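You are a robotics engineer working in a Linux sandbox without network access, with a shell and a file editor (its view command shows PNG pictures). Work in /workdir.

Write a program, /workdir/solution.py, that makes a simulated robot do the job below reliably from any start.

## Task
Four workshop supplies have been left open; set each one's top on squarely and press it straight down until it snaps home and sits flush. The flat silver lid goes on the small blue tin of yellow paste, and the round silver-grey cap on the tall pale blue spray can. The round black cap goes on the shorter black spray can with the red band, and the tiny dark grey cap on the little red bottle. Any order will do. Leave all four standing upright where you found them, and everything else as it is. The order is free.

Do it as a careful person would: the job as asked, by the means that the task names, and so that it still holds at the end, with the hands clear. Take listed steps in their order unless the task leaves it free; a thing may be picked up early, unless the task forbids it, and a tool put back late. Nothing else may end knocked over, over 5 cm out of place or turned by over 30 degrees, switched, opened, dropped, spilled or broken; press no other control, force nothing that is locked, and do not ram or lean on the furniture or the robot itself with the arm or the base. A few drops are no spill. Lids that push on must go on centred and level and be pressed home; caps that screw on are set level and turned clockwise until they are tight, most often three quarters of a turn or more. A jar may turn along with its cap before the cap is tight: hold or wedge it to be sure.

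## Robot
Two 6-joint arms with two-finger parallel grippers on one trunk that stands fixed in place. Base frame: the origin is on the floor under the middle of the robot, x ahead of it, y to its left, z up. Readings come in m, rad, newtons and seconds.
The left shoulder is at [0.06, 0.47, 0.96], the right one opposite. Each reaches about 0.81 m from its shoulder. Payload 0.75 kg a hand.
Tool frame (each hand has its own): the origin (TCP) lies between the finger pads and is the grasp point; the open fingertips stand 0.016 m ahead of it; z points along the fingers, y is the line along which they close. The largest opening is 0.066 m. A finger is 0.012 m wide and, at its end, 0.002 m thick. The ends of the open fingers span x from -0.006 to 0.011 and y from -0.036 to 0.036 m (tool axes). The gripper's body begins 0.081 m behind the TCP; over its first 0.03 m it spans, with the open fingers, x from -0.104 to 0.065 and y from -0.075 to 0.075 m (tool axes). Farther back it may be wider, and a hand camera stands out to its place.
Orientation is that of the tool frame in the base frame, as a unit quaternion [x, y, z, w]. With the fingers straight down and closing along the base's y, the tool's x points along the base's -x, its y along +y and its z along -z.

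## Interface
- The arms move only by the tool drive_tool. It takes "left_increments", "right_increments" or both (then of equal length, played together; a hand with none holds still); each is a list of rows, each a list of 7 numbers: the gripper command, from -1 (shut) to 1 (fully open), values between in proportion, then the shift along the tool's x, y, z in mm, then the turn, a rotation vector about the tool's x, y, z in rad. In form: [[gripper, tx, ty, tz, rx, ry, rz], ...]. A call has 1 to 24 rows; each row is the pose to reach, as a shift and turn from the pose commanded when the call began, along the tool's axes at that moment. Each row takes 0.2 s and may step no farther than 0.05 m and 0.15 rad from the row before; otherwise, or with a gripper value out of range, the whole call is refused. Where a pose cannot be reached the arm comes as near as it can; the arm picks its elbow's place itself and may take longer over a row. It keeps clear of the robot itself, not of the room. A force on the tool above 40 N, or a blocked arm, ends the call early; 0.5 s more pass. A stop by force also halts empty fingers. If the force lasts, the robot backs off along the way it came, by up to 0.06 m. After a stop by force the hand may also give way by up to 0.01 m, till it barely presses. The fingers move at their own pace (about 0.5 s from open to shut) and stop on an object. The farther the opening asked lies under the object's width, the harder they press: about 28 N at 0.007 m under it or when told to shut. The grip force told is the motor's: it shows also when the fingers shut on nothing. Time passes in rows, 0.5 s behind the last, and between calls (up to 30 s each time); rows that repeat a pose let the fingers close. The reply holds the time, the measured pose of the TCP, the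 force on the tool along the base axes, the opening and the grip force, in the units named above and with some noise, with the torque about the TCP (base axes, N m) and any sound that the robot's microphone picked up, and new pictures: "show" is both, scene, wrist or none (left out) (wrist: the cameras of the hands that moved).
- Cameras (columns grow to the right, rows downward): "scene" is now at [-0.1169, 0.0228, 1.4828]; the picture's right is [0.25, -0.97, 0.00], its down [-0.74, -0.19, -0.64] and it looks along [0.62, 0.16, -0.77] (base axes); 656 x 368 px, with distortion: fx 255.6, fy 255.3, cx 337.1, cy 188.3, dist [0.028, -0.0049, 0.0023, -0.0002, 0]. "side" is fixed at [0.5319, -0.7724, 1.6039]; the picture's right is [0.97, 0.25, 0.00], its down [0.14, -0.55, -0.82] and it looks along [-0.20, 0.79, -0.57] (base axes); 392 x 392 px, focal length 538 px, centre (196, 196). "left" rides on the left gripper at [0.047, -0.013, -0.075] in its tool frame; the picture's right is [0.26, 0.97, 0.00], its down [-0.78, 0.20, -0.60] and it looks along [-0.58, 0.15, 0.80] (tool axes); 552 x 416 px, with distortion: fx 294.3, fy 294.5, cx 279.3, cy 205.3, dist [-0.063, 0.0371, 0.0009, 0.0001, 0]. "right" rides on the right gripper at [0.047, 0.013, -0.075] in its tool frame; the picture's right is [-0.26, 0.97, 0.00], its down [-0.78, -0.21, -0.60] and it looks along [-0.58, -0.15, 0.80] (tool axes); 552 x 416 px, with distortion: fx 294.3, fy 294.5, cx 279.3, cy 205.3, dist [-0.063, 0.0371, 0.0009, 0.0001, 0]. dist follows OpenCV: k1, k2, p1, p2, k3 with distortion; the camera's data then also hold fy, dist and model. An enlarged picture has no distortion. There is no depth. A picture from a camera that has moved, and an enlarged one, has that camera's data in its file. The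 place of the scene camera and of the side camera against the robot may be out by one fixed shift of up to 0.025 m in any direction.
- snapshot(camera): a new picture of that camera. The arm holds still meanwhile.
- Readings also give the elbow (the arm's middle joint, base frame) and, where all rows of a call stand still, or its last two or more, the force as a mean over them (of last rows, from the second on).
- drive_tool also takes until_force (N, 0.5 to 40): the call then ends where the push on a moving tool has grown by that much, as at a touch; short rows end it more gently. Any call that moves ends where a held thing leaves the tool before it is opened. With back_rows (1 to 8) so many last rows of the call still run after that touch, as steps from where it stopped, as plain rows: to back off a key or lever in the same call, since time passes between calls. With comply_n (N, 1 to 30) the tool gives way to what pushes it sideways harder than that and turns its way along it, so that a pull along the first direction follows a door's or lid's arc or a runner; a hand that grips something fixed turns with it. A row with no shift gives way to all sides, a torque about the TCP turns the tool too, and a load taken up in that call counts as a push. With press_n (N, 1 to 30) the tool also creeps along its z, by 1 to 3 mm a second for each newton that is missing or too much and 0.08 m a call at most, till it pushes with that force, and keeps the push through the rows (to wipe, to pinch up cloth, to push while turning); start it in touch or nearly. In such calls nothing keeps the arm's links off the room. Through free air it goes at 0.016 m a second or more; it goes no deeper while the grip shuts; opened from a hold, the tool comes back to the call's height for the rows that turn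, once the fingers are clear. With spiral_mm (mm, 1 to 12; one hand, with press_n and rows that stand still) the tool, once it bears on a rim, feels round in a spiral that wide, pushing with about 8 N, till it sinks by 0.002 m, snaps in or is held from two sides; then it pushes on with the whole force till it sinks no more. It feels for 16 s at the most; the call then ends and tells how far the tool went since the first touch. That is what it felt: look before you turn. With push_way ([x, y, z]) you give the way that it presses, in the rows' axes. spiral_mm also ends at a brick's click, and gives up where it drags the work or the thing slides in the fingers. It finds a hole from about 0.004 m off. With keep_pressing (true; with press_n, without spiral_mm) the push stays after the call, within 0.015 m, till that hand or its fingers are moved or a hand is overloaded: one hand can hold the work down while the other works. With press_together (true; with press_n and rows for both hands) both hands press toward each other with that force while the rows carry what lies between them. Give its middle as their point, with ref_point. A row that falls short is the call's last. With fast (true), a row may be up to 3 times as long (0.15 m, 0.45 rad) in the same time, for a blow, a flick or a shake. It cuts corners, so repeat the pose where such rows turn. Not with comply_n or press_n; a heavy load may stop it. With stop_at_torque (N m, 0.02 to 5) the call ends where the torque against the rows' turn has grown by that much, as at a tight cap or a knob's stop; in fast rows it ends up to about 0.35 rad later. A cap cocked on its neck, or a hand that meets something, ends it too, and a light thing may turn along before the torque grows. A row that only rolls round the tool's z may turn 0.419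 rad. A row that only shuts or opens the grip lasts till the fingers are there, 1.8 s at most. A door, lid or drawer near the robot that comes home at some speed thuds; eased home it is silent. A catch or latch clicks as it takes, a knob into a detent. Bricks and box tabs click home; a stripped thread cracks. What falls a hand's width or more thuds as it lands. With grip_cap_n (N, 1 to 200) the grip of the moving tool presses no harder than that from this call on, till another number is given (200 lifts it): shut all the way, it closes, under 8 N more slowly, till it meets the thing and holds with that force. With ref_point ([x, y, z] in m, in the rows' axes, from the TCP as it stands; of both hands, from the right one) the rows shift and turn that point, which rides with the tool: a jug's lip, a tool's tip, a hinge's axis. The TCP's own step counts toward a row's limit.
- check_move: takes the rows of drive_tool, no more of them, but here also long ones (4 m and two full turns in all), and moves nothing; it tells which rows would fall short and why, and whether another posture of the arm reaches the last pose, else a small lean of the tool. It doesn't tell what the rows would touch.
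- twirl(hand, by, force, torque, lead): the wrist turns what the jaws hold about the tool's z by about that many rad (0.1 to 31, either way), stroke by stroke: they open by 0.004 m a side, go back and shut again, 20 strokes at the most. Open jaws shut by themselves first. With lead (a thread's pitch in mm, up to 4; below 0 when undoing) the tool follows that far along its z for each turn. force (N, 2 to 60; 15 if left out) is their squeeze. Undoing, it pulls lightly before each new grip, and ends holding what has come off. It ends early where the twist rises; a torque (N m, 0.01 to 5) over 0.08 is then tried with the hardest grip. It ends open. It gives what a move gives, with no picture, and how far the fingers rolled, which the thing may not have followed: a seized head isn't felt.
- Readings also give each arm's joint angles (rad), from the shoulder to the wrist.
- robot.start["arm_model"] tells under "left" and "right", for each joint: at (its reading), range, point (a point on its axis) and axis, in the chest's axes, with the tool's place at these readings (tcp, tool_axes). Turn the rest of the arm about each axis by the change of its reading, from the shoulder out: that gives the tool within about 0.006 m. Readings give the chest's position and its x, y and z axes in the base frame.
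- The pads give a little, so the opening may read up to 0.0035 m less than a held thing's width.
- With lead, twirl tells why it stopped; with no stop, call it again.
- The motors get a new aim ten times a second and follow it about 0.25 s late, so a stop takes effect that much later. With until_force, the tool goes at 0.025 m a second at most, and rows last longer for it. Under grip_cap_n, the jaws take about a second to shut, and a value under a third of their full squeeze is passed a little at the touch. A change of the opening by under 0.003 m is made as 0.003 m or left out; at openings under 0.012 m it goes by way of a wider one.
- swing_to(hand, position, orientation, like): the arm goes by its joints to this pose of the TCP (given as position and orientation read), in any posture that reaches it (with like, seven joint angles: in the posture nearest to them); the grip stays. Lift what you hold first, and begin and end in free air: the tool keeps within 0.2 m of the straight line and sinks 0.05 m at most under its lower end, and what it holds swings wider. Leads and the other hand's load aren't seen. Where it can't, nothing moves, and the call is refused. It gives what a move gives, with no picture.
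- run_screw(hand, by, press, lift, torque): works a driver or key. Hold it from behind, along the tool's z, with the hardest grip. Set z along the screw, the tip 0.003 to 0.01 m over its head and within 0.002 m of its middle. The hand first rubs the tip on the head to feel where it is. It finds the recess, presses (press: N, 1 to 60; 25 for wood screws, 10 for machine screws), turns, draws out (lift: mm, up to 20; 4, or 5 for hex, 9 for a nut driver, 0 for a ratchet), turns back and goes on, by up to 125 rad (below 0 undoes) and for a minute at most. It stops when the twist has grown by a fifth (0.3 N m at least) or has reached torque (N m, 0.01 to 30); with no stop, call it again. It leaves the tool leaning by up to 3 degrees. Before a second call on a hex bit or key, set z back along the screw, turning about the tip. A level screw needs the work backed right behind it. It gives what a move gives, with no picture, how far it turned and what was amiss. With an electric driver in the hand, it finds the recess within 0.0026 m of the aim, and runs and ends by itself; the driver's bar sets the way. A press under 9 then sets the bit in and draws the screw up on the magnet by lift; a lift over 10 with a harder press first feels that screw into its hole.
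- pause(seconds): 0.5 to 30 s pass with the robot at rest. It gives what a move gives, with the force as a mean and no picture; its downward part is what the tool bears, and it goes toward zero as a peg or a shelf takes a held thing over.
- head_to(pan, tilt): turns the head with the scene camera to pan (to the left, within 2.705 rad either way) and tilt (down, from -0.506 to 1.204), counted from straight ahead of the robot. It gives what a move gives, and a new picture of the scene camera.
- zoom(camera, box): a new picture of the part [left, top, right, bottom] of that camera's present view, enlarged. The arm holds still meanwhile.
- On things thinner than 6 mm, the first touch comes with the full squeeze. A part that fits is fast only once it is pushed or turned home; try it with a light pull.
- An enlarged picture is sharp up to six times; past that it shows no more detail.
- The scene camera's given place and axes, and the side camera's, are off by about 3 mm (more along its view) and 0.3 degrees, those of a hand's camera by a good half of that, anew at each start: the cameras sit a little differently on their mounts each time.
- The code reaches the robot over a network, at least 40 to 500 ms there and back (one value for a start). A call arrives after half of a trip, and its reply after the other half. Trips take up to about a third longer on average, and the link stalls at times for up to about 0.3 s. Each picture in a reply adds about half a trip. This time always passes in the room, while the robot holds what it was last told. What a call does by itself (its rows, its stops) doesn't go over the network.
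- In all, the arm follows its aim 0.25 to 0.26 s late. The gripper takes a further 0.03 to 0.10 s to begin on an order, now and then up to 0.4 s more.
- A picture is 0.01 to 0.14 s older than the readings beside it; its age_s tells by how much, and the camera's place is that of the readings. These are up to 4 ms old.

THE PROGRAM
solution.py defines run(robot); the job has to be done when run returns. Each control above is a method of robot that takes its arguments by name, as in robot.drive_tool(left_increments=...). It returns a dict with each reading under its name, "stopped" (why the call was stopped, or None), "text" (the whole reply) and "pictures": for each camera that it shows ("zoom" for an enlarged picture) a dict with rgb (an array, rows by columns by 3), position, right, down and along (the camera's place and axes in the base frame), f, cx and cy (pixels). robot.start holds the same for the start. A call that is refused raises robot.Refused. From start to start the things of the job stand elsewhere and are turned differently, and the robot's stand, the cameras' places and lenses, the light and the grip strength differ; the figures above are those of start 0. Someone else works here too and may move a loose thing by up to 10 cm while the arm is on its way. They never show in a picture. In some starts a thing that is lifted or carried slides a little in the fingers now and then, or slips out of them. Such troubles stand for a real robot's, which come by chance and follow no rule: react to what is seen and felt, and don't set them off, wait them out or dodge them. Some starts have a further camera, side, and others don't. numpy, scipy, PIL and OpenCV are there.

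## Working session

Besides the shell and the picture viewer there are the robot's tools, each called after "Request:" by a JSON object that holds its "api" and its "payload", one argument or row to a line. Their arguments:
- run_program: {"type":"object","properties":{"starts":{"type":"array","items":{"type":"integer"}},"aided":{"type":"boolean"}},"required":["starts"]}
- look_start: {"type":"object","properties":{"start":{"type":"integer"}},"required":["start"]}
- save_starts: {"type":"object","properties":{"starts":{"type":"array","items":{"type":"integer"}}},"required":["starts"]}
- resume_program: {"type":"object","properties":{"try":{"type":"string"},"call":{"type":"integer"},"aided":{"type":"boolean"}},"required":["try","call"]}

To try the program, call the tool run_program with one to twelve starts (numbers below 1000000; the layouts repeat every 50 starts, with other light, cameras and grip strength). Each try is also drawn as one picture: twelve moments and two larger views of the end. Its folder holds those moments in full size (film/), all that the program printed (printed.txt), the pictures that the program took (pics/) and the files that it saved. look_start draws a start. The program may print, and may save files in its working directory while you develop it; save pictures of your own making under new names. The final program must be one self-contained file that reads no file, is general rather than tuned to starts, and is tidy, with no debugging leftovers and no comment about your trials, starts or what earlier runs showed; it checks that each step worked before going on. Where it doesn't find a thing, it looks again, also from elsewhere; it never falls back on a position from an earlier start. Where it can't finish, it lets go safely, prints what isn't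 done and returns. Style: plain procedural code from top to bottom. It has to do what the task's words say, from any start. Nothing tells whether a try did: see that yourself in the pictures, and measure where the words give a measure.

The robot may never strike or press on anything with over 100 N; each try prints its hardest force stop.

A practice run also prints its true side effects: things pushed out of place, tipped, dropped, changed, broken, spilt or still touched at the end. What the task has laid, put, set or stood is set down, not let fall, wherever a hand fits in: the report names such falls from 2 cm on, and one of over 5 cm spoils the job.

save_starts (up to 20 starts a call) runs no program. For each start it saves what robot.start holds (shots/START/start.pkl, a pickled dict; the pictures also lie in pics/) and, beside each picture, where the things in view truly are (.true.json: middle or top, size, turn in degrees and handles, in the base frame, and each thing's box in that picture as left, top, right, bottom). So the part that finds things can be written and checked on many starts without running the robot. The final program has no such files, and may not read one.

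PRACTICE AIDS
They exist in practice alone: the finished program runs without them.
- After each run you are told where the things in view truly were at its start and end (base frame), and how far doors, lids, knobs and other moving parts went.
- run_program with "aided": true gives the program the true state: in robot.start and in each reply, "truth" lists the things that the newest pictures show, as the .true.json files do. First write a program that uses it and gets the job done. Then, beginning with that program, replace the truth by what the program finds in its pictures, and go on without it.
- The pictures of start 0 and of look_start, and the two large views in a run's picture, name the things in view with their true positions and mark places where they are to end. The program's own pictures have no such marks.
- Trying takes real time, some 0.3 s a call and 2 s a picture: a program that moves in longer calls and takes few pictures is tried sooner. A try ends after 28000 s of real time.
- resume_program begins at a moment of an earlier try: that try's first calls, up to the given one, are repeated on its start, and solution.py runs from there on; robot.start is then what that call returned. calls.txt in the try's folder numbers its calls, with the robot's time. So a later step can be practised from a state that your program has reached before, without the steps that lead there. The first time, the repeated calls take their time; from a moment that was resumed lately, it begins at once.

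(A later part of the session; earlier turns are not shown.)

```bash
cd /workdir && cat src/p6_plan.py
```

```text
# ---------------------------------------------------------------- planning

WORK_AREA = np.array([(0.3, -0.6), (0.8, 0.6)])
ALL_TURNS = np.arange(72) * np.pi / 36
BLIND_PITCH = 60 * DEG  # beyond this the hand's camera no longer sees what stands under the held top
CLUTTER = (0.63, 0.66, 0.76, 0.86), (0, 0.035, 0.045, 0.45)  # how high other things rise toward the back of the bench


def block(xs, ys, zs):
    """Points on the faces of a box given in mm, at most 14 mm apart."""
    steps = [np.linspace(low, high, int((high - low) / 14) + 2) for low, high in (xs, ys, zs)]
    points = np.stack(np.meshgrid(*steps), -1).reshape(-1, 3)
    return points[np.any((points == points.min(0)) | (points == points.max(0)), 1)] * MM


FINGER_POINTS = np.vstack([block((back, front), (0, thick), (z, z)) for z, back, front, thick in (
    (15.8, -2, 10, 2), (4, -6, 12, 7), (-10, -11, 15, 13), (-25, -16, 18, 20), (-40, -21, 21, 25), (-57, -26, 28, 27))])
PALM_POINTS = np.vstack([block((-30, 25), (-75, 75), (-100, -78)), block((40, 65), (-25, 25), (-100, -80)),
                         block((-40, 20), (-30, 30), (-145, -100)), block((-115, -60), (-22, 22), (-140, -95))])
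LIMB_RADII = np.array([32, 30, 30, 30, 28, 24, 20, 20, 20, 20, 28, 38, 38]) * MM  # from the hand to the elbow
TIP = np.array([(-1.2, 0, 15.8), (9.3, 0, 15.8)]) * MM
CAMERA_CORNER = np.array([65, 0, -80]) * MM


def clearance(job, arm, q, opening, beside=(), load=None):
    """How far the arm stays from the bench and the things, for each row of joint readings.

    The load is a top with its frame in the hand. It and the fingers may touch the things beside them, and the bench."""
    errors = job.errors[arm.errors]
    elbow, wrist, axes, tip = links(arm, bent(arm, errors, q))
    fingers = np.vstack([(FINGER_POINTS + (0, opening / 2, 0)) * (1, side, 1) for side in (-1, 1)])
    if load:
        fingers = np.vstack([fingers, placed(load[1], load[0].skin)])
    points = np.vstack([fingers, PALM_POINTS]) @ np.swapaxes(axes, 1, 2) + tip[:, None]
    limbs = [wrist + 0.04 * axes[..., 2]] + [wrist + share * (elbow - wrist) for share in np.linspace(0, 1, len(LIMB_RADII) - 1)]
    points = np.concatenate([points, np.stack(limbs, 1)], 1) + errors[15:18]
    x, y, z = points.transpose(2, 0, 1).astype(np.float32, order="C")
    least = z - BENCH - np.interp(x, *CLUTTER).astype(np.float32)
    if beside:
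        least[:, :len(fingers)] = 1
    for thing in job.things.values():
        if thing.frame is not None and not (load and thing is load[0]):
            first = len(fingers) if any(thing is other for other in beside) else 0
            place = thing.frame[:3, 3].tolist()
            away = np.sqrt((x[:, first:] - place[0]) ** 2 + (y[:, first:] - place[1]) ** 2)
            for radius, height in thing.bulk.tolist() if away.min() < 0.12 else ():
                out, over = away - radius, z[:, first:] - (place[2] + height)
                gap = np.sqrt(np.maximum(out, 0) ** 2 + np.maximum(over, 0) ** 2) + np.minimum(np.maximum(out, over), 0)
                least[:, first:] = np.minimum(least[:, first:], gap)
    least[:, -len(limbs):] -= LIMB_RADII
    return least.min(1)


def awkwardness(arm, q):
    """A cost for postures near the end of the arm's reach, a straight wrist or a joint's limit."""
    margin = np.minimum(q - arm.limits[:, 0], arm.limits[:, 1] - q).min(-1)
    elbow, wrist = q[..., 2] - arm.bend, q[..., 4]
    cost = (np.maximum(0.2 / np.maximum(elbow - 0.15, 0.01) ** 2 - 0.5, 0) + 8 * np.maximum(0.55 - wrist, 0) ** 2
            + 10 * np.maximum(0.3 - margin, 0) ** 2 + 0.1 * q[..., 3] ** 2)
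    return np.where((elbow < 0.2) | (wrist < 0.2) | (margin < 0.07), np.inf, cost)


def grip_frame(top, pitch, pushing=False):
    """The tool in the top's axes when its fingertips, leaning by pitch, grip the top or push on its middle."""
    axes = hand_frame((0, 0, 0), 0, pitch)
    tips = placed(axes, TIP)
    lowest = tips[tips[:, 2].argmin()]
    if pushing:
        return shifted(axes, UP * top.height - lowest - (tips.mean(0) - lowest) * (1, 0, 0) * np.exp(-pitch / (8 * DEG)))
    contact = lowest + (tips.mean(0) - lowest) * np.cos(pitch) ** 2
    rise = max(top.tip_height - lowest[2], top.soft * (9 * MM - placed(axes, CAMERA_CORNER)[2]))
    return shifted(axes, (2 * MM * np.sin(pitch) - contact[0], 0, min(rise, top.height - 8 * MM * top.soft - lowest[2])))


def bench_grip(top):
    """The tool against the spot where its top is set down: the top is level, or leans as far as keeps the camera off the bench."""
    for lean in np.arange(0, 31, 3) * DEG:
        grip = shifted(resting(top, pose(turn((0, lean, 0)), (0, 0, 0)), 0.0), -UP * BENCH) @ inv(top.in_hand)
        if placed(grip, CAMERA_CORNER)[2] > 7 * MM:
            break
    return grip


def opening_for(top):
    return min(top.width + 14 * MM, FULL_GAP)


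def heading_costs(job, arm, top, grip, spot, turns, heights, load):
    """What it costs the hand to come straight down on a frame, for each turn of the top against that frame."""
    q = joints_for(job, arm, [[raised(spot, height, turned) @ grip for height in heights] for turned in turns])
    costs = awkwardness(arm, q).max(1) + np.abs(q[:, 0, 3] - q[:, -1, 3])
    possible = np.isfinite(costs)
    if possible.any():
        beside = (top, top.base) if heights[0] or spot[2, 3] > BENCH + 3 * MM else (top,)
        room = clearance(job, arm, q[possible].reshape(-1, 6), opening_for(top), beside, load).reshape(-1, len(heights)).min(1)
        costs[possible] += np.where(room < 3 * MM, np.inf, np.maximum(25 * MM - room, 0) ** 2 / (10 * MM) ** 2)
    return costs


def best_heading(job, arm, top, grip, spot, heights, load=None, any_way=False):
    turns = ALL_TURNS if any_way or top.yaws == 1 else np.array([0, np.pi])
    costs = heading_costs(job, arm, top, grip, spot, turns, heights, load)
    return costs.min(), turns[costs.argmin()]


def rolls(top):
    """The angles about its long side at which the hand may meet a top over its base, each with its cost."""
    angles = (0, -7, 7, -11, 11, -15, 15) if top.yaws > 1 else (0,)
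    return [(angle * DEG, 2 * bool(angle) + (angle / 10) ** 2) for angle in angles]


def plan_setting(job, arm, top, grip):
    """The best way to bring a gripped top down on its base: (cost, turn against the base, roll).

    Where the hand cannot bring the lid down level, it lays it on with one long edge first."""
    best = np.inf, 0.0, 0.0
    for roll, cost in rolls(top):
        if cost < best[0]:
            more, turned = best_heading(job, arm, top, hinged(roll, -np.sign(roll) * top.width / 2) @ grip, top.base.frame,
                                        (top.seat, top.base.height + top.hover), (top, inv(grip)))
            best = min(best, (cost + more, turned, roll))
    return best


def plan_grip(job, top, taking=True, setting=True, pushing=False):
    """The best hand, grip and heading for taking a top, for setting it on, for both, or for pushing it home.

    After a failed try the costs are shuffled a little, so that another way gets its turn."""
    best = SimpleNamespace(cost=np.inf, setting=setting, pushing=pushing)
    flat = top.yaws > 1 and not pushing
    offsets = np.array((0, -12, 12, -24, 24)[:1 if not flat else 3 if setting else 5]) * MM
    pitches = np.arange(*(6, 73) if not flat else (-21, 46) if setting else (-36, 55), 3) * DEG
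    arms = [arm for arm in job.arms.values() if arm.ready]
    for (roll, cost), offset, arm, pitch in itertools.product(rolls(top) if flat and top.level else [(0, 0)], offsets, arms, pitches):
        grip = hinged(roll, np.sign(roll) * top.width / 2) @ shifted(grip_frame(top, pitch, pushing), (offset, 0, 0))
        cost += 2 * (pitch - top.pitch) ** 2 + (pitch < 0) + 12 * max(pitch - BLIND_PITCH, 0) * (not pushing)
        cost += abs(offset) / (8 * MM) + job.random.uniform(0, min(top.failures, 2))
        turned = 0.0
        if cost < best.cost and taking:
            more, turned = best_heading(job, arm, top, grip, top.frame, (0, top.height + 8 * MM), any_way=pushing)
            cost += 0.6 * more
        if cost < best.cost and setting:
            cost += plan_setting(job, arm, top, grip)[0]
        if cost < best.cost:
            vars(best).update(cost=cost, arm=arm, grip=grip, turned=turned)
            best.text = '%s%s p%3.0f r%3.0f h%4.0f c%4.1f' % (arm.name[0], '%3.0f' % (offset / MM), pitch / DEG, roll / DEG, ((turned + yaw_of(top.frame)) / DEG + 180) % 360 - 180, cost)  #dev
    return best


def plan_step(job, top):
    """What to do next with a top: push it home, set it on, or first move it to a better place."""
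    if top.level and not top.pushed:
        push = plan_grip(job, top, setting=False, pushing=True)
        if np.isfinite(push.cost):
            return push
    direct = plan_grip(job, top)
    if direct.cost > 3:
        move = plan_grip(job, top, setting=False)
        move.cost += plan_grip(job, top, taking=False).cost + 3 + 2 * top.tries
        if move.cost < direct.cost:
            return move
    return direct


def free_spot(job, arm, top):
    """A frame on bare bench at which a held top can be set down, and from which it is best taken to its base."""
    others = [thing for thing in job.things.values() if thing is not top and thing.frame is not None]
    grip, ideal, best, least = bench_grip(top), plan_grip(job, top, taking=False), None, np.inf
    for place in itertools.product(np.arange(bench_front(job) + 0.045, 0.58, 0.025), np.arange(*WORK_AREA[:, 1], 0.03)):
        if (is_bare(job, place + ring(0, 1, 1, 1)[:, :2] * np.tile([0.015, 0.035], 16)[:, None]).mean() > 0.9
                and all(norm(thing.frame[:2, 3] - place) > thing.bulk[0, 0] + 50 * MM for thing in others)):
            heights, load = (0, top.height + 8 * MM), (top, top.in_hand)
            costs = heading_costs(job, arm, top, grip, standing(*place), ALL_TURNS, heights, load) + 5 * norm(top.frame[:2, 3] - place)
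            if costs.min() < least and np.isfinite(ideal.cost):
                again = np.minimum(heading_costs(job, ideal.arm, top, ideal.grip, standing(*place), ALL_TURNS, heights, load), 30)
                costs += np.minimum(again, np.roll(again, len(again) // 2)) if top.yaws > 1 else again.min()
            if costs.min() < least:
                best, least = standing(*place, ALL_TURNS[costs.argmin()]), costs.min()
    return best


def waypoints(job, arm, goal, count, berth):
    """Postures at random about both ends of a way and between them, most of them raised, with a load level.

    With a berth (m) they all lie that much higher and nearer to the robot, and the load may tilt."""
    shares = np.clip(job.random.uniform(-0.5, 1.5, (count, 1)), 0, 1)
    plain = arm.q + shares * (goal - arm.q)
    frames = np.array([shifted(forward(arm, q), (-berth / 2, 0, berth)) for q in plain])
    if arm.held and not berth:
        frames = np.array([upright(frame @ arm.held.in_hand) for frame in frames]) @ inv(arm.held.in_hand)
    sizes = job.random.uniform(0.01, 0.2, (count, 1))
    frames[:, :3, 3] += sizes * job.random.normal((-0.2, 0, 0.4), 0.5, (count, 3)) * np.where(job.random.random((count, 3)) < 0.3, 0, 1)
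    q = inverse(arm, frames, 0.45)
    q[:, [3, 5]] = np.where(np.abs(q - plain) < 2, q, plain)[:, [3, 5]]
    return np.clip(q, *(arm.limits + (0.07, -0.07)).T)


def route(job, arm, goal):
    """Joint angles that lead to the goal well clear of everything, with a load kept level, over the bench and at the goal's height."""
    load = arm.held and (arm.held, arm.held.in_hand)
    opening, ends, barred = arm.gap if load else arm.opening, np.array([arm.q, goal]), 1e5
    end_room, end_tips, front = clearance(job, arm, ends, opening, load=load), links(arm, ends)[3], bench_front(job)

    def tolls(q):
        room, (_, _, axes, tips) = clearance(job, arm, q, opening, load=load), links(arm, q)
        away = norm(tips[:, None] - end_tips, axis=-1)
        needed = np.minimum(np.minimum(np.maximum(end_room, 0) + 0.05 * away, end_room + 0.4 * away).min(1) - 2 * MM, 8 * MM)
        toll = 1 + (np.maximum(35 * MM - room, 0) / (10 * MM)) ** 2 + 2 * np.minimum(awkwardness(arm, q), 50) + barred * (room < needed)
        if load:
            toll += np.abs(tips[:, 2] - end_tips[1, 2]) / 0.015 + 8 * (tips[:, 0] < front + 0.02) + 30 * (1 - axes[:, 2] @ load[1][:3, 2])
        return toll

    def apart(first, last):
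        return norm(links(arm, first)[3] - links(arm, last)[3], axis=-1) + 0.05 * norm(first - last, axis=-1)

    for count, berth in ((120, 0.0), (360, 0.0), (120, 0.15)):
        nodes = np.vstack([ends, waypoints(job, arm, goal, count, berth)])
        at_nodes = tolls(nodes)
        nodes, at_nodes = nodes[at_nodes < barred], at_nodes[at_nodes < barred]
        costs = apart(nodes[:, None], nodes[None]) * np.sqrt(np.outer(at_nodes, at_nodes)) + 0.05
        checked, best, least = set(), None, barred / 1000
        while len(checked) < 3 * count:
            before, path = dijkstra(costs, indices=0, return_predecessors=True)[1], [1]
            while path[0]:
                path.insert(0, before[path[0]])
            legs = list(zip(path, path[1:]))
            fresh = set(legs) - checked
            for a, b in fresh:
                q = np.linspace(nodes[a], nodes[b], int(np.abs(nodes[b] - nodes[a]).max() / 0.025) + 3)
                costs[a, b] = costs[b, a] = (apart(q[1:], q[:-1]).sum() + 0.01) * tolls(q).mean() + 0.05
            checked |= fresh
            total = sum(costs[leg] for leg in legs)
            if total < least:
                best, least = nodes[path[1:]], total
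            if not fresh:
                break
        if best is not None:
            job.dbg = '%.2f n%d legs%d' % (least, len(checked), len(best))  #dev
            return best
    raise Trouble("the %s arm finds no clear way" % arm.name)
```

```bash
cd /workdir && cat src/p3_shapes.py src/p4_find.py; ls runs/030_start174 | head -30; cat dm.py
```

```text
# ---------------------------------------------------------------- the things' shapes

def ring(z, half_length, half_width, corner):
    angles = (np.arange(32) + 0.5) * np.pi / 16
    way = np.c_[np.cos(angles), np.sin(angles)]
    return np.c_[corner * way + np.sign(way) * (half_length - corner, half_width - corner), np.full(32, z)]


def solid(points):
    """A convex part from points in mm: its faces' planes, and its edges with the two faces beside each."""
    points = np.unique(np.round(points, 9), axis=0) * MM
    hull = ConvexHull(points)
    faces = np.c_[np.repeat(np.arange(hull.nsimplex), 3), hull.neighbors.ravel()]
    ends = hull.simplices[:, [[1, 2], [0, 2], [0, 1]]].reshape(-1, 2)
    flatness = np.prod(hull.equations[faces, :3], 1).sum(1)
    real = (faces[:, 0] < faces[:, 1]) & (flatness < 0.99999)
    return SimpleNamespace(points=points, planes=np.unique(np.round(hull.equations, 7), axis=0),
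                           edges=points[ends[real]], sides=hull.equations[faces[real]], sharp=flatness[real] < 0.9)


def lathe(*profile):
    return solid(np.vstack([ring(z, radius, radius, radius) for radius, z in profile]))


def rounded_box(length, width, low, high, radius):
    rings = []
    for angle in np.linspace(0, np.pi / 2, 7):
        corner, rise = radius * np.sin(angle), radius * (1 - np.cos(angle))
        rings += [ring(z, length / 2 - radius + corner, width / 2 - radius + corner, corner)
                  for z in (low + rise, high - rise)]
    return solid(np.vstack(rings))


def plate(length, width, low, high):
    return solid(np.vstack([ring(z, length / 2, width / 2, 0) for z in (low, high)]))


# The outlines of the letters printed on the lid, as x and y in mm from its middle.
LETTERS = (
    (-16.9, -4.55, -16.9, 4.65, -10.25, 4.65, -10.25, 3.3, -15.1, 3.3, -15.1, 0.4, -10.4, 0.4, -10.4, -1, -15.1, -1, -15.1, -4.55),
    (-8.7, -4.55, -8.7, 4.65, -6.95, 4.65, -6.95, -3.15, -2, -3.15, -2, -4.55),
    (-0.5, 4.65, -0.5, -1.7, 0.15, -3.4, 1.4, -4.35, 3.4, -4.7, 5.4, -4.4, 6.9, -3.2, 7.45, -1.7,
     7.45, 4.65, 5.7, 4.65, 5.7, -1.4, 4.9, -2.9, 3.4, -3.3, 2, -2.9, 1.25, -1.4, 1.25, 4.65),
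    (8.6, -4.55, 11.65, 0.35, 8.9, 4.65, 10.7, 4.65, 12.8, 1.45, 14.9, 4.65, 16.7, 4.65, 14, 0.35,
     17.05, -4.55, 15.15, -4.55, 12.8, -0.85, 10.45, -4.55))


def lettering(way, z):
    """A flat part whose edges are those of the letters, reading one way (1) or the other (-1)."""
    loops = [np.insert(way * np.reshape(letter, (-1, 2)), 2, z, axis=1) * MM for letter in LETTERS]
    part = plate(35, 10, z - 0.05, z)
    part.edges = np.vstack([np.stack([loop, np.roll(loop, 1, 0)], 1) for loop in loops])
    part.sides, part.sharp = np.tile(np.r_[UP, -z * MM], (len(part.edges), 2, 1)), True
    return part


# A finger's sections along the tool's z: z, back and front x, inner and outer y from its pad.
FINGER = np.array([(15.06, -1.19, 9.26, 0.0, 0.2), (-35.0, -18.4, 18.73, 4.6, 24.1), (-70.0, -26.0, 28.0, 7.8, 30.0)])


def finger(side, sections, gap=0.0):
    return solid(np.array([(x, side * (y + gap / 2), z) for z, back, front, inner, outer in sections
                           for x in (back, front) for y in (inner, outer)]))


FINGERS = {side: finger(side, FINGER + (0.6, -0.6, 0.6, -0.5, 1.0)) for side in (-1, 1)}


def parts_at(thing, frame):
    """A cap's skirt shows only once it is off the bench."""
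    return thing.lifted if frame[2, 3] > BENCH + 4 * MM else thing.parts


def hidden(eye, points, part):
    """Which points the part hides from the eye, all in the part's own axes."""
    start = part.planes[:, :3] @ eye + part.planes[:, 3] + 0.2 * MM
    rate = (points - eye) @ part.planes[:, :3].T
    crossing = -start / np.where(rate == 0, 1e-12, rate)
    return np.where(rate < 0, crossing, 0).max(1) < np.minimum(np.where(rate >= 0, crossing, 1).min(1), 1)


def outline(picture, camera, parts, frame, blockers, count):
    """Points (in the parts' axes) on their visible edges, with their normals in the picture.

    Count points are spread over those edges that lie within the picture."""
    eye, edges = placed(inv(frame), camera[:3, 3]), []
    for part in parts:
        facing = (part.sides @ np.r_[eye, 1] > 0).sum(1)
        edges.append(part.edges[(facing == 1) | (facing == 2) & part.sharp])
    edges = np.vstack(edges)
    if not len(edges):
        return np.zeros((0, 3)), np.zeros((0, 2))
    reach = np.r_[0, np.cumsum(norm(np.cross(edges[:, 1] - edges[:, 0], unit(edges[:, 0] - eye)), axis=1))]
    index, share = np.divmod(np.interp((np.arange(6 * count) + 0.5) / (6 * count) * reach[-1], reach, np.arange(len(reach))), 1)
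    first, last = edges[index.astype(int)].transpose(1, 0, 2)
    points = first + share[:, None] * (last - first)
    pixels = project(picture, camera, placed(frame, points))
    along = project(picture, camera, placed(frame, points + 1e-4 * unit(last - first))) - pixels
    seen = np.flatnonzero(in_picture(picture, pixels, 4) & (norm(along, axis=1) > 0))
    seen = seen[::max(round(len(seen) / count), 1)]
    for part, place in [(part, frame) for part in parts] + blockers:
        seen = seen[~hidden(placed(inv(place), camera[:3, 3]), placed(inv(place) @ frame, points[seen]), part)]
    return points[seen], unit(along[seen][:, ::-1] * (1, -1))


# ---------------------------------------------------------------- fitting shapes to pictures

def edge_map(picture, blur=0):
    """Edges as vectors at twice their normal's angle; all clear edges count about alike."""
    maps = picture.setdefault("edges", {})
    if not maps:
        smooth = cv2.GaussianBlur(picture["rgb"].astype(np.float32), (0, 0), 1.1)
        dx, dy = cv2.Sobel(smooth, -1, 1, 0), cv2.Sobel(smooth, -1, 0, 1)
        energy = (dx * dx + dy * dy).sum(2)
        level = cv2.GaussianBlur(energy, (0, 0), 3) + 2 * np.median(energy[::4, ::4]) + 10
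        maps[0] = np.dstack([(dx * dx - dy * dy).sum(2), 2 * (dx * dy).sum(2)]) / level[..., None]
    if blur not in maps:
        maps[blur] = cv2.GaussianBlur(maps[0], (0, 0), blur) * np.sqrt(1 + blur ** 2)
    return maps[blur]


def edge_strength(edges, pixels, normals):
    doubled = np.stack([normals[..., 0] ** 2 - normals[..., 1] ** 2, 2 * normals[..., 0] * normals[..., 1]], -1)
    return np.sum(sample(edges, pixels) * doubled, -1)


def nearest_edges(picture, pixels, normals, reach):
    """How far along each normal the likeliest edge lies (pixels), and how clear it is (0 to 1)."""
    steps = np.arange(-np.ceil(2 * reach) - 1, np.ceil(2 * reach) + 2)
    profile = edge_strength(edge_map(picture), pixels[:, None] + steps[:, None] * normals[:, None], normals[:, None])
    before, here, after = profile[:, :-2], profile[:, 1:-1], profile[:, 2:]
    clear = np.clip(here / 1.5, 0, 1) * (here > before) * (here >= after)
    best = np.arange(len(pixels)), np.argmax(clear * np.exp(-0.5 * (steps[1:-1] / reach) ** 2), 1)
    rest = (after - before)[best] / np.maximum(2 * (2 * here - before - after)[best], 1e-6)
    return steps[1:-1][best[1]] + np.clip(rest, -0.5, 0.5), clear[best]


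def fit_edges(picture, camera, parts, blockers, moved, spread, change, reaches):
    """Improve the change for which the parts, in the frame moved(change), have their edges on the picture's.

    The spread tells how large each number of the change may be. Returns the share of the edges
    that agree and the change."""
    trust = 1 / np.square(spread)
    for reach in reaches:
        points, normals = outline(picture, camera, parts, moved(change), blockers, 300)
        if len(points) < 25:
            return 0.0, change

        def pixels(more):
            return project(picture, camera, placed(moved(change + more), points))

        offsets, clear = nearest_edges(picture, pixels(0), normals, reach)
        slope, step = slopes(lambda more: np.sum(pixels(more) * normals, 1), len(spread)), 0 * change
        for width in reach * np.array([2, 1, 0.7, 0.6, 0.6]):
            weighted = slope.T * clear / (1 + ((offsets - slope @ step) / width) ** 2) ** 2 / 20
            step = np.linalg.solve(weighted @ slope + np.diag(trust), weighted @ offsets - trust * change)
        change = change + step
    return np.mean(clear * np.exp(-0.5 * ((offsets - slope @ step) / 1.2) ** 2)), change


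def fit(job, picture, thing, moved, spread, reaches=(8, 5, 3, 2, 1.5, 1.5)):
    """Fit a thing to a picture. From close by, print tells more than a shiny rim, whose bright part shifts with the light."""
    camera, blockers, frame = true_camera(job, picture), blockers_of(job, picture, thing), moved(0 * spread)
    support, change = fit_edges(picture, camera, parts_at(thing, frame), blockers, moved, spread, 0 * spread, reaches)
    if thing.prints and pixels_per_metre(job, picture, frame[:3, 3]) > 3000:
        starts = [0 * spread] + [change + np.r_[shift, 0 * spread[3:]] for shift in grid(1 * MM, 1 * MM, (1, 1, 0))]
        fits = [fit_edges(picture, camera, [part], blockers, moved, spread, start, (4, 2.5, 1.5, 1.5))
                for part in thing.prints for start in starts]
        job.fits = support, change, fits  #dev
        support, change = max(fits + [(0.75 * support, change)], key=lambda found: found[0])
    return change, support


def resting(thing, frame, level):
    """The frame at the height at which the thing's lowest point lies at a level over the bench."""
    return shifted(frame, UP * (BENCH + level + thing.skin[:, 2].min() - placed(frame, thing.skin)[:, 2].min()))


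def fit_standing(job, picture, thing, frame, spread):
    """Fit a thing that stands level or, if the frame leans, rests with one edge on the bench: (frame, support)."""
    def moved(change):
        return resting(thing, nudged(frame, change), change[2]) if leans(frame) else nudged(frame, change)

    spread = np.r_[spread[:3], spread[3:5] + 8 * DEG * leans(frame), spread[5] if thing.yaws > 1 else 1e-5]
    change, support = fit(job, picture, thing, moved, spread)
    return moved(change), support


def pixels_per_metre(job, picture, place):
    return picture["f"] / norm(place - true_camera(job, picture)[:3, 3])


def scan(job, picture, thing, frame, shifts, blockers):
    """How well the thing's outline matches the picture at each shift from the frame."""
    camera = true_camera(job, picture)
    points, normals = outline(picture, camera, parts_at(thing, frame), frame, blockers, 100)
    if len(points) < 20:
        return np.zeros(len(shifts))
    edges = edge_map(picture, int(np.clip(pixels_per_metre(job, picture, frame[:3, 3]) * 0.8 * MM, 2, 6)))
    pixels = project(picture, camera, placed(frame, points) + shifts[:, None])
    return np.clip(edge_strength(edges, pixels, normals), -0.5, 2).mean(1)


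def grid(reach, step, axes):
    """Shifts of up to reach along the axes that are marked with 1."""
    return np.stack(np.meshgrid(*[np.arange(-reach * used, reach * used + step / 2, step) for used in axes]), -1).reshape(-1, 3)


def seat_camera(job, picture):
    """Refine where a hand's camera sits against the fingers, from their own outline."""
    seat, tool = picture["arm"].errors[9:12], picture_tool(picture, job.errors)
    parts = [finger(side, FINGER[:2], picture["gap"] / MM) for side in (-1, 1)]
    for part in parts:
        at_tip = part.edges[..., 2].max(1) > 0
        part.edges, part.sides, part.sharp = part.edges[at_tip], part.sides[at_tip], False
    fingers, shifts = SimpleNamespace(name="fingers", parts=parts, lifted=parts, prints=()), grid(7.5 * MM, 0.75 * MM, (1, 1, 1))
    rough = shifts[np.argmax(scan(job, picture, fingers, tool, shifts @ tool[:3, :3].T, []))]
    change, support = fit(job, picture, fingers, lambda change: tool @ pose(np.eye(3), rough + change), np.full(3, 2 * MM))
    job.dbg = rough + change, support  #dev
    if support > 0.65:
        gain = job.spread[:, seat] @ inv(job.spread[np.ix_(seat, seat)] + np.eye(3) * (0.6 * MM) ** 2)
        job.errors, job.spread = job.errors - gain @ (rough + change), job.spread - gain @ job.spread[seat]


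def likeness(job, picture, thing, points, shade):
    """How far the picture has the thing's own colour, darkened by shade, at these points (0 to 1)."""
    if "tints" not in picture:
        picture["tints"] = np.log((cv2.blur(picture["rgb"], (7, 7)).astype(np.float32) + 5) / bench_colour(job, picture))
    pixels = project(picture, true_camera(job, picture), points)
    red, green, blue = sample(picture["tints"], pixels[None])[0].T + shade
    return in_picture(picture, pixels) * np.clip(0.5 + np.min(thing.tint(red, green, blue), 0) / 0.3, 0, 1)


def swelling(thing, swell):
    """The map that stretches a thing between the fingers and along its axis, as a squeeze does to a thin cap."""
    return pose(np.diag(1 + np.r_[0, swell]), -UP * swell[1] * thing.height / 2)


def blockers_of(job, picture, thing):
    """The parts that may stand between the camera and the thing, each with its frame."""
    parts = [(part, other.frame @ swelling(other, other.swell)) for other in job.things.values()
             if other is not thing and other.frame is not None for part in other.cover or parts_at(other, other.frame)]
    if picture["arm"] and thing.name != "fingers":
        tool = picture_tool(picture, job.errors)
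        parts += [(FINGERS[side], shifted(tool, tool[:3, 1] * side * picture["gap"] / 2)) for side in (-1, 1)]
    return parts


STANDING_SPREAD = np.array([10 * MM, 10 * MM, 1 * MM, 0.1 * DEG, 0.1 * DEG, 10 * DEG])
LEANINGS = [turn(angle * DEG * way) for angle in (17, 33) for way in ring(0, 1, 1, 1)[::4] @ turn(UP * np.pi / 32)]


def search(job, picture, thing, low, high, level, tilts=(np.eye(3),)):
    """The best place for the thing, resting at a level over the bench, within a rectangle: (frame, score from 0 to 1)."""
    blockers, found, cell, shade = blockers_of(job, picture, thing), [], 50 * MM, 0.45 * (len(tilts) > 1)
    turns = [resting(thing, pose(turn(UP * yaw) @ tilt, (0, 0, 0)), level) for yaw in np.arange(thing.yaws) * np.pi / thing.yaws for tilt in tilts]
    for x, y in itertools.product(np.arange(low[0], high[0], cell), np.arange(low[1], high[1], cell)):
        spots = np.stack(np.meshgrid(np.arange(x, min(x + cell, high[0]), 1.5 * MM),
                                     np.arange(y, min(y + cell, high[1]), 1.5 * MM), 0), -1).reshape(-1, 3)
        spots = spots[np.mean([likeness(job, picture, thing, spots + turns[0][:3, 3] + point, shade) for point in thing.swatch[::7]], 0) > 0.4]
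        if len(spots):
            middle = spots.mean(0)
            scores = np.array([scan(job, picture, thing, shifted(frame, middle), spots - middle, blockers) for frame in turns])
            for way in np.argsort(-scores.max(1))[:len(tilts) // 2 + 1]:
                found.append((scores[way].max(), shifted(turns[way], spots[scores[way].argmax()])))
    best, camera = (None, 0.0), true_camera(job, picture)
    for _, frame in sorted(found, key=lambda entry: -entry[0])[:7 + len(tilts)]:
        frame, score = fit_standing(job, picture, thing, frame, STANDING_SPREAD)
        visible, whole = (len(outline(picture, camera, parts_at(thing, frame), frame, before, 100)[0]) for before in (blockers, []))
        score *= np.sqrt(visible / max(whole, 40)) * likeness(job, picture, thing, placed(frame, thing.swatch), shade).mean()
        score -= 0.15 * sum(norm(frame[:3, 3] - place) < 10 * MM for place in thing.disproved)
        if score > best[1]:
            best = frame, score
    return best


def describe_things():
    """The four supplies and their tops, large ones first; lengths in mm.

    A tint lists what is positive where a picture has the thing's colour, from the logarithms
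    of red, green and blue against the bench's."""
    def thing(name, parts, bulk, yaws, least_score, swatch_height, tint, lifted=None, cover=None, prints=()):
        size = np.vstack([part.points for part in parts]).max(0)
        swatch = np.vstack([ring(swatch_height * MM, 1, 1, 1)[::2] * (*share * size[:2], 1) for share in (0.8, 0.5)])
        skin = np.linspace(*(cover or lifted or parts)[0].edges.transpose(1, 0, 2), 5).reshape(-1, 3)
        return name, SimpleNamespace(
            name=name, parts=parts, lifted=lifted or parts, cover=cover, prints=prints, skin=skin[::len(skin) // 60 | 1],
            bulk=np.array(bulk) * MM, height=bulk[-1][1] * MM, yaws=yaws, least_score=least_score, swatch=swatch, tint=tint,
            frame=None, level=0.0, swell=np.zeros(2), seen=False, searches=0, doubted=None, disproved=[], carried=False)

    def button(top):
        return lathe((7.3, top - 11.3), (7.3, top - 1), (6.3, top))

    things = dict([
        thing("blue can", [lathe((32, 0), (32, 153.4)), lathe((32, 153.4), (32, 156), (25.6, 166), (16.2, 174)),
                           lathe((16.2, 174), (16.2, 177)), button(192)], [(32, 163), (20, 177), (8, 192)],
              1, 0.47, 120, lambda r, g, b: (g - 0.35, b - r + 0.25)),
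        thing("black can", [lathe((24.8, 0), (24.8, 123.8), (20.9, 125.9)), lathe((20.9, 125.9), (15.9, 144)), button(159)],
              [(25, 126), (19, 144), (8, 159)], 1, 0.46, 90, lambda r, g, b: (0.45 - np.minimum(r, g),)),
        thing("tin", [plate(56, 32, 16.85, 16.9)], [(35, 17)], 30, 0.8, 17, lambda r, g, b: (g - 0.4, g - b - 0.25)),
        thing("bottle", [rounded_box(22, 16, 0, 40.2, 5), lathe((3.55, 40.2), (1.3, 50))], [(12, 40), (4, 50)],
              10, 0.57, 36, lambda r, g, b: (r - 0.3, r - g - 0.1)),
        thing("silver cap", [lathe((25, 0), (25, 35), (22, 38))], [(25, 38)], 1, 0.52, 38, lambda r, g, b: (g - 0.2,),
              [lathe((25, -5.25), (25, 35), (22, 38))]),
        thing("black cap", [lathe((23, 0), (23, 35), (20.1, 38))], [(23, 38)], 1, 0.52, 38, lambda r, g, b: (0.25 - g,),
              [lathe((23, -4.55), (23, 35), (20.1, 38))]),
        thing("lid", [plate(64.8, 40.8, 4.3, 4.35)], [(37, 5)], 30, 0.78, 5, lambda r, g, b: (g - 0.35, 0.4 - np.abs(r - b)),
              cover=[plate(67, 43, -0.5, 5)], prints=[lettering(way, 5) for way in (1, -1)]),
        thing("tiny cap", [lathe((8, 0), (7, 14))], [(8, 14)],
              1, 0.6, 14, lambda r, g, b: (0.75 - g, g + 0.15, 0.4 - np.abs(r - b)))])
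    for name, base, seat, shoulder, width, hover, tip_height, pitch, soft in (
            ("lid", "tin", 17.5, 0, 42, 16, 1.1, 15, False), ("tiny cap", "bottle", 40, 40.2, 15.6, 15, 5.5, 15, False),
            ("black cap", "black can", 139, 125, 46, 10, 18, 30, True), ("silver cap", "blue can", 172, 167, 50, 10, 18, 30, True)):
        vars(things[name]).update(base=things[base], seat=seat * MM, shoulder=shoulder * MM, width=width * MM, hover=hover * MM,
                                  tip_height=tip_height * MM, pitch=pitch * DEG, soft=soft, done=False, pushed=False, tries=0, failures=0)
    return things
calls.txt
d001.jpg
d001.pkl
d002.jpg
d002.pkl
d003.jpg
d003.pkl
d004.jpg
d004.pkl
d005.jpg
d005.pkl
d006.jpg
d006.pkl
d007.jpg
d007.pkl
d008.jpg
d008.pkl
d009.jpg
d009.pkl
d010.jpg
d010.pkl
d011.jpg
d011.pkl
d012.jpg
d012.pkl
d013.jpg
d013.pkl
d014.jpg
d014.pkl
d015.jpg
import sys,glob,cv2,numpy as np
# dm.py rundir cols scale ids...
d=sorted(glob.glob('/workdir/runs/'+sys.argv[1]+'*'))[0]; cols=int(sys.argv[2]); sc=float(sys.argv[3])
ids=[int(x) for x in sys.argv[4:]]
fs=[d+'/d%03d.jpg'%i for i in ids] or sorted(glob.glob(d+'/d*.jpg'))
ims=[cv2.resize(cv2.imread(f),(int(552*sc),int(416*sc)),interpolation=cv2.INTER_AREA) for f in fs]
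while len(ims)%cols: ims.append(ims[0]*0)
cv2.imwrite('/workdir/v/a.png',np.vstack([np.hstack(ims[r*cols:r*cols+cols]) for r in range(len(ims)//cols)]))
```

```bash
cd /workdir && python -c "
import cv2,numpy as np
for i in (7,13,46):
    im=cv2.imread('runs/030_start174/d%03d.jpg'%i); print(im.shape)
"; ls runs/030_start174 | grep -v '^d0'; python dm.py 030_start174 2 1.4 7 13 24 46
```

```text
(445, 1519, 3)
(445, 1519, 3)
(445, 1519, 3)
calls.txt
film
film.png
log.txt
moves.txt
pics
printed.txt
solution.py
```

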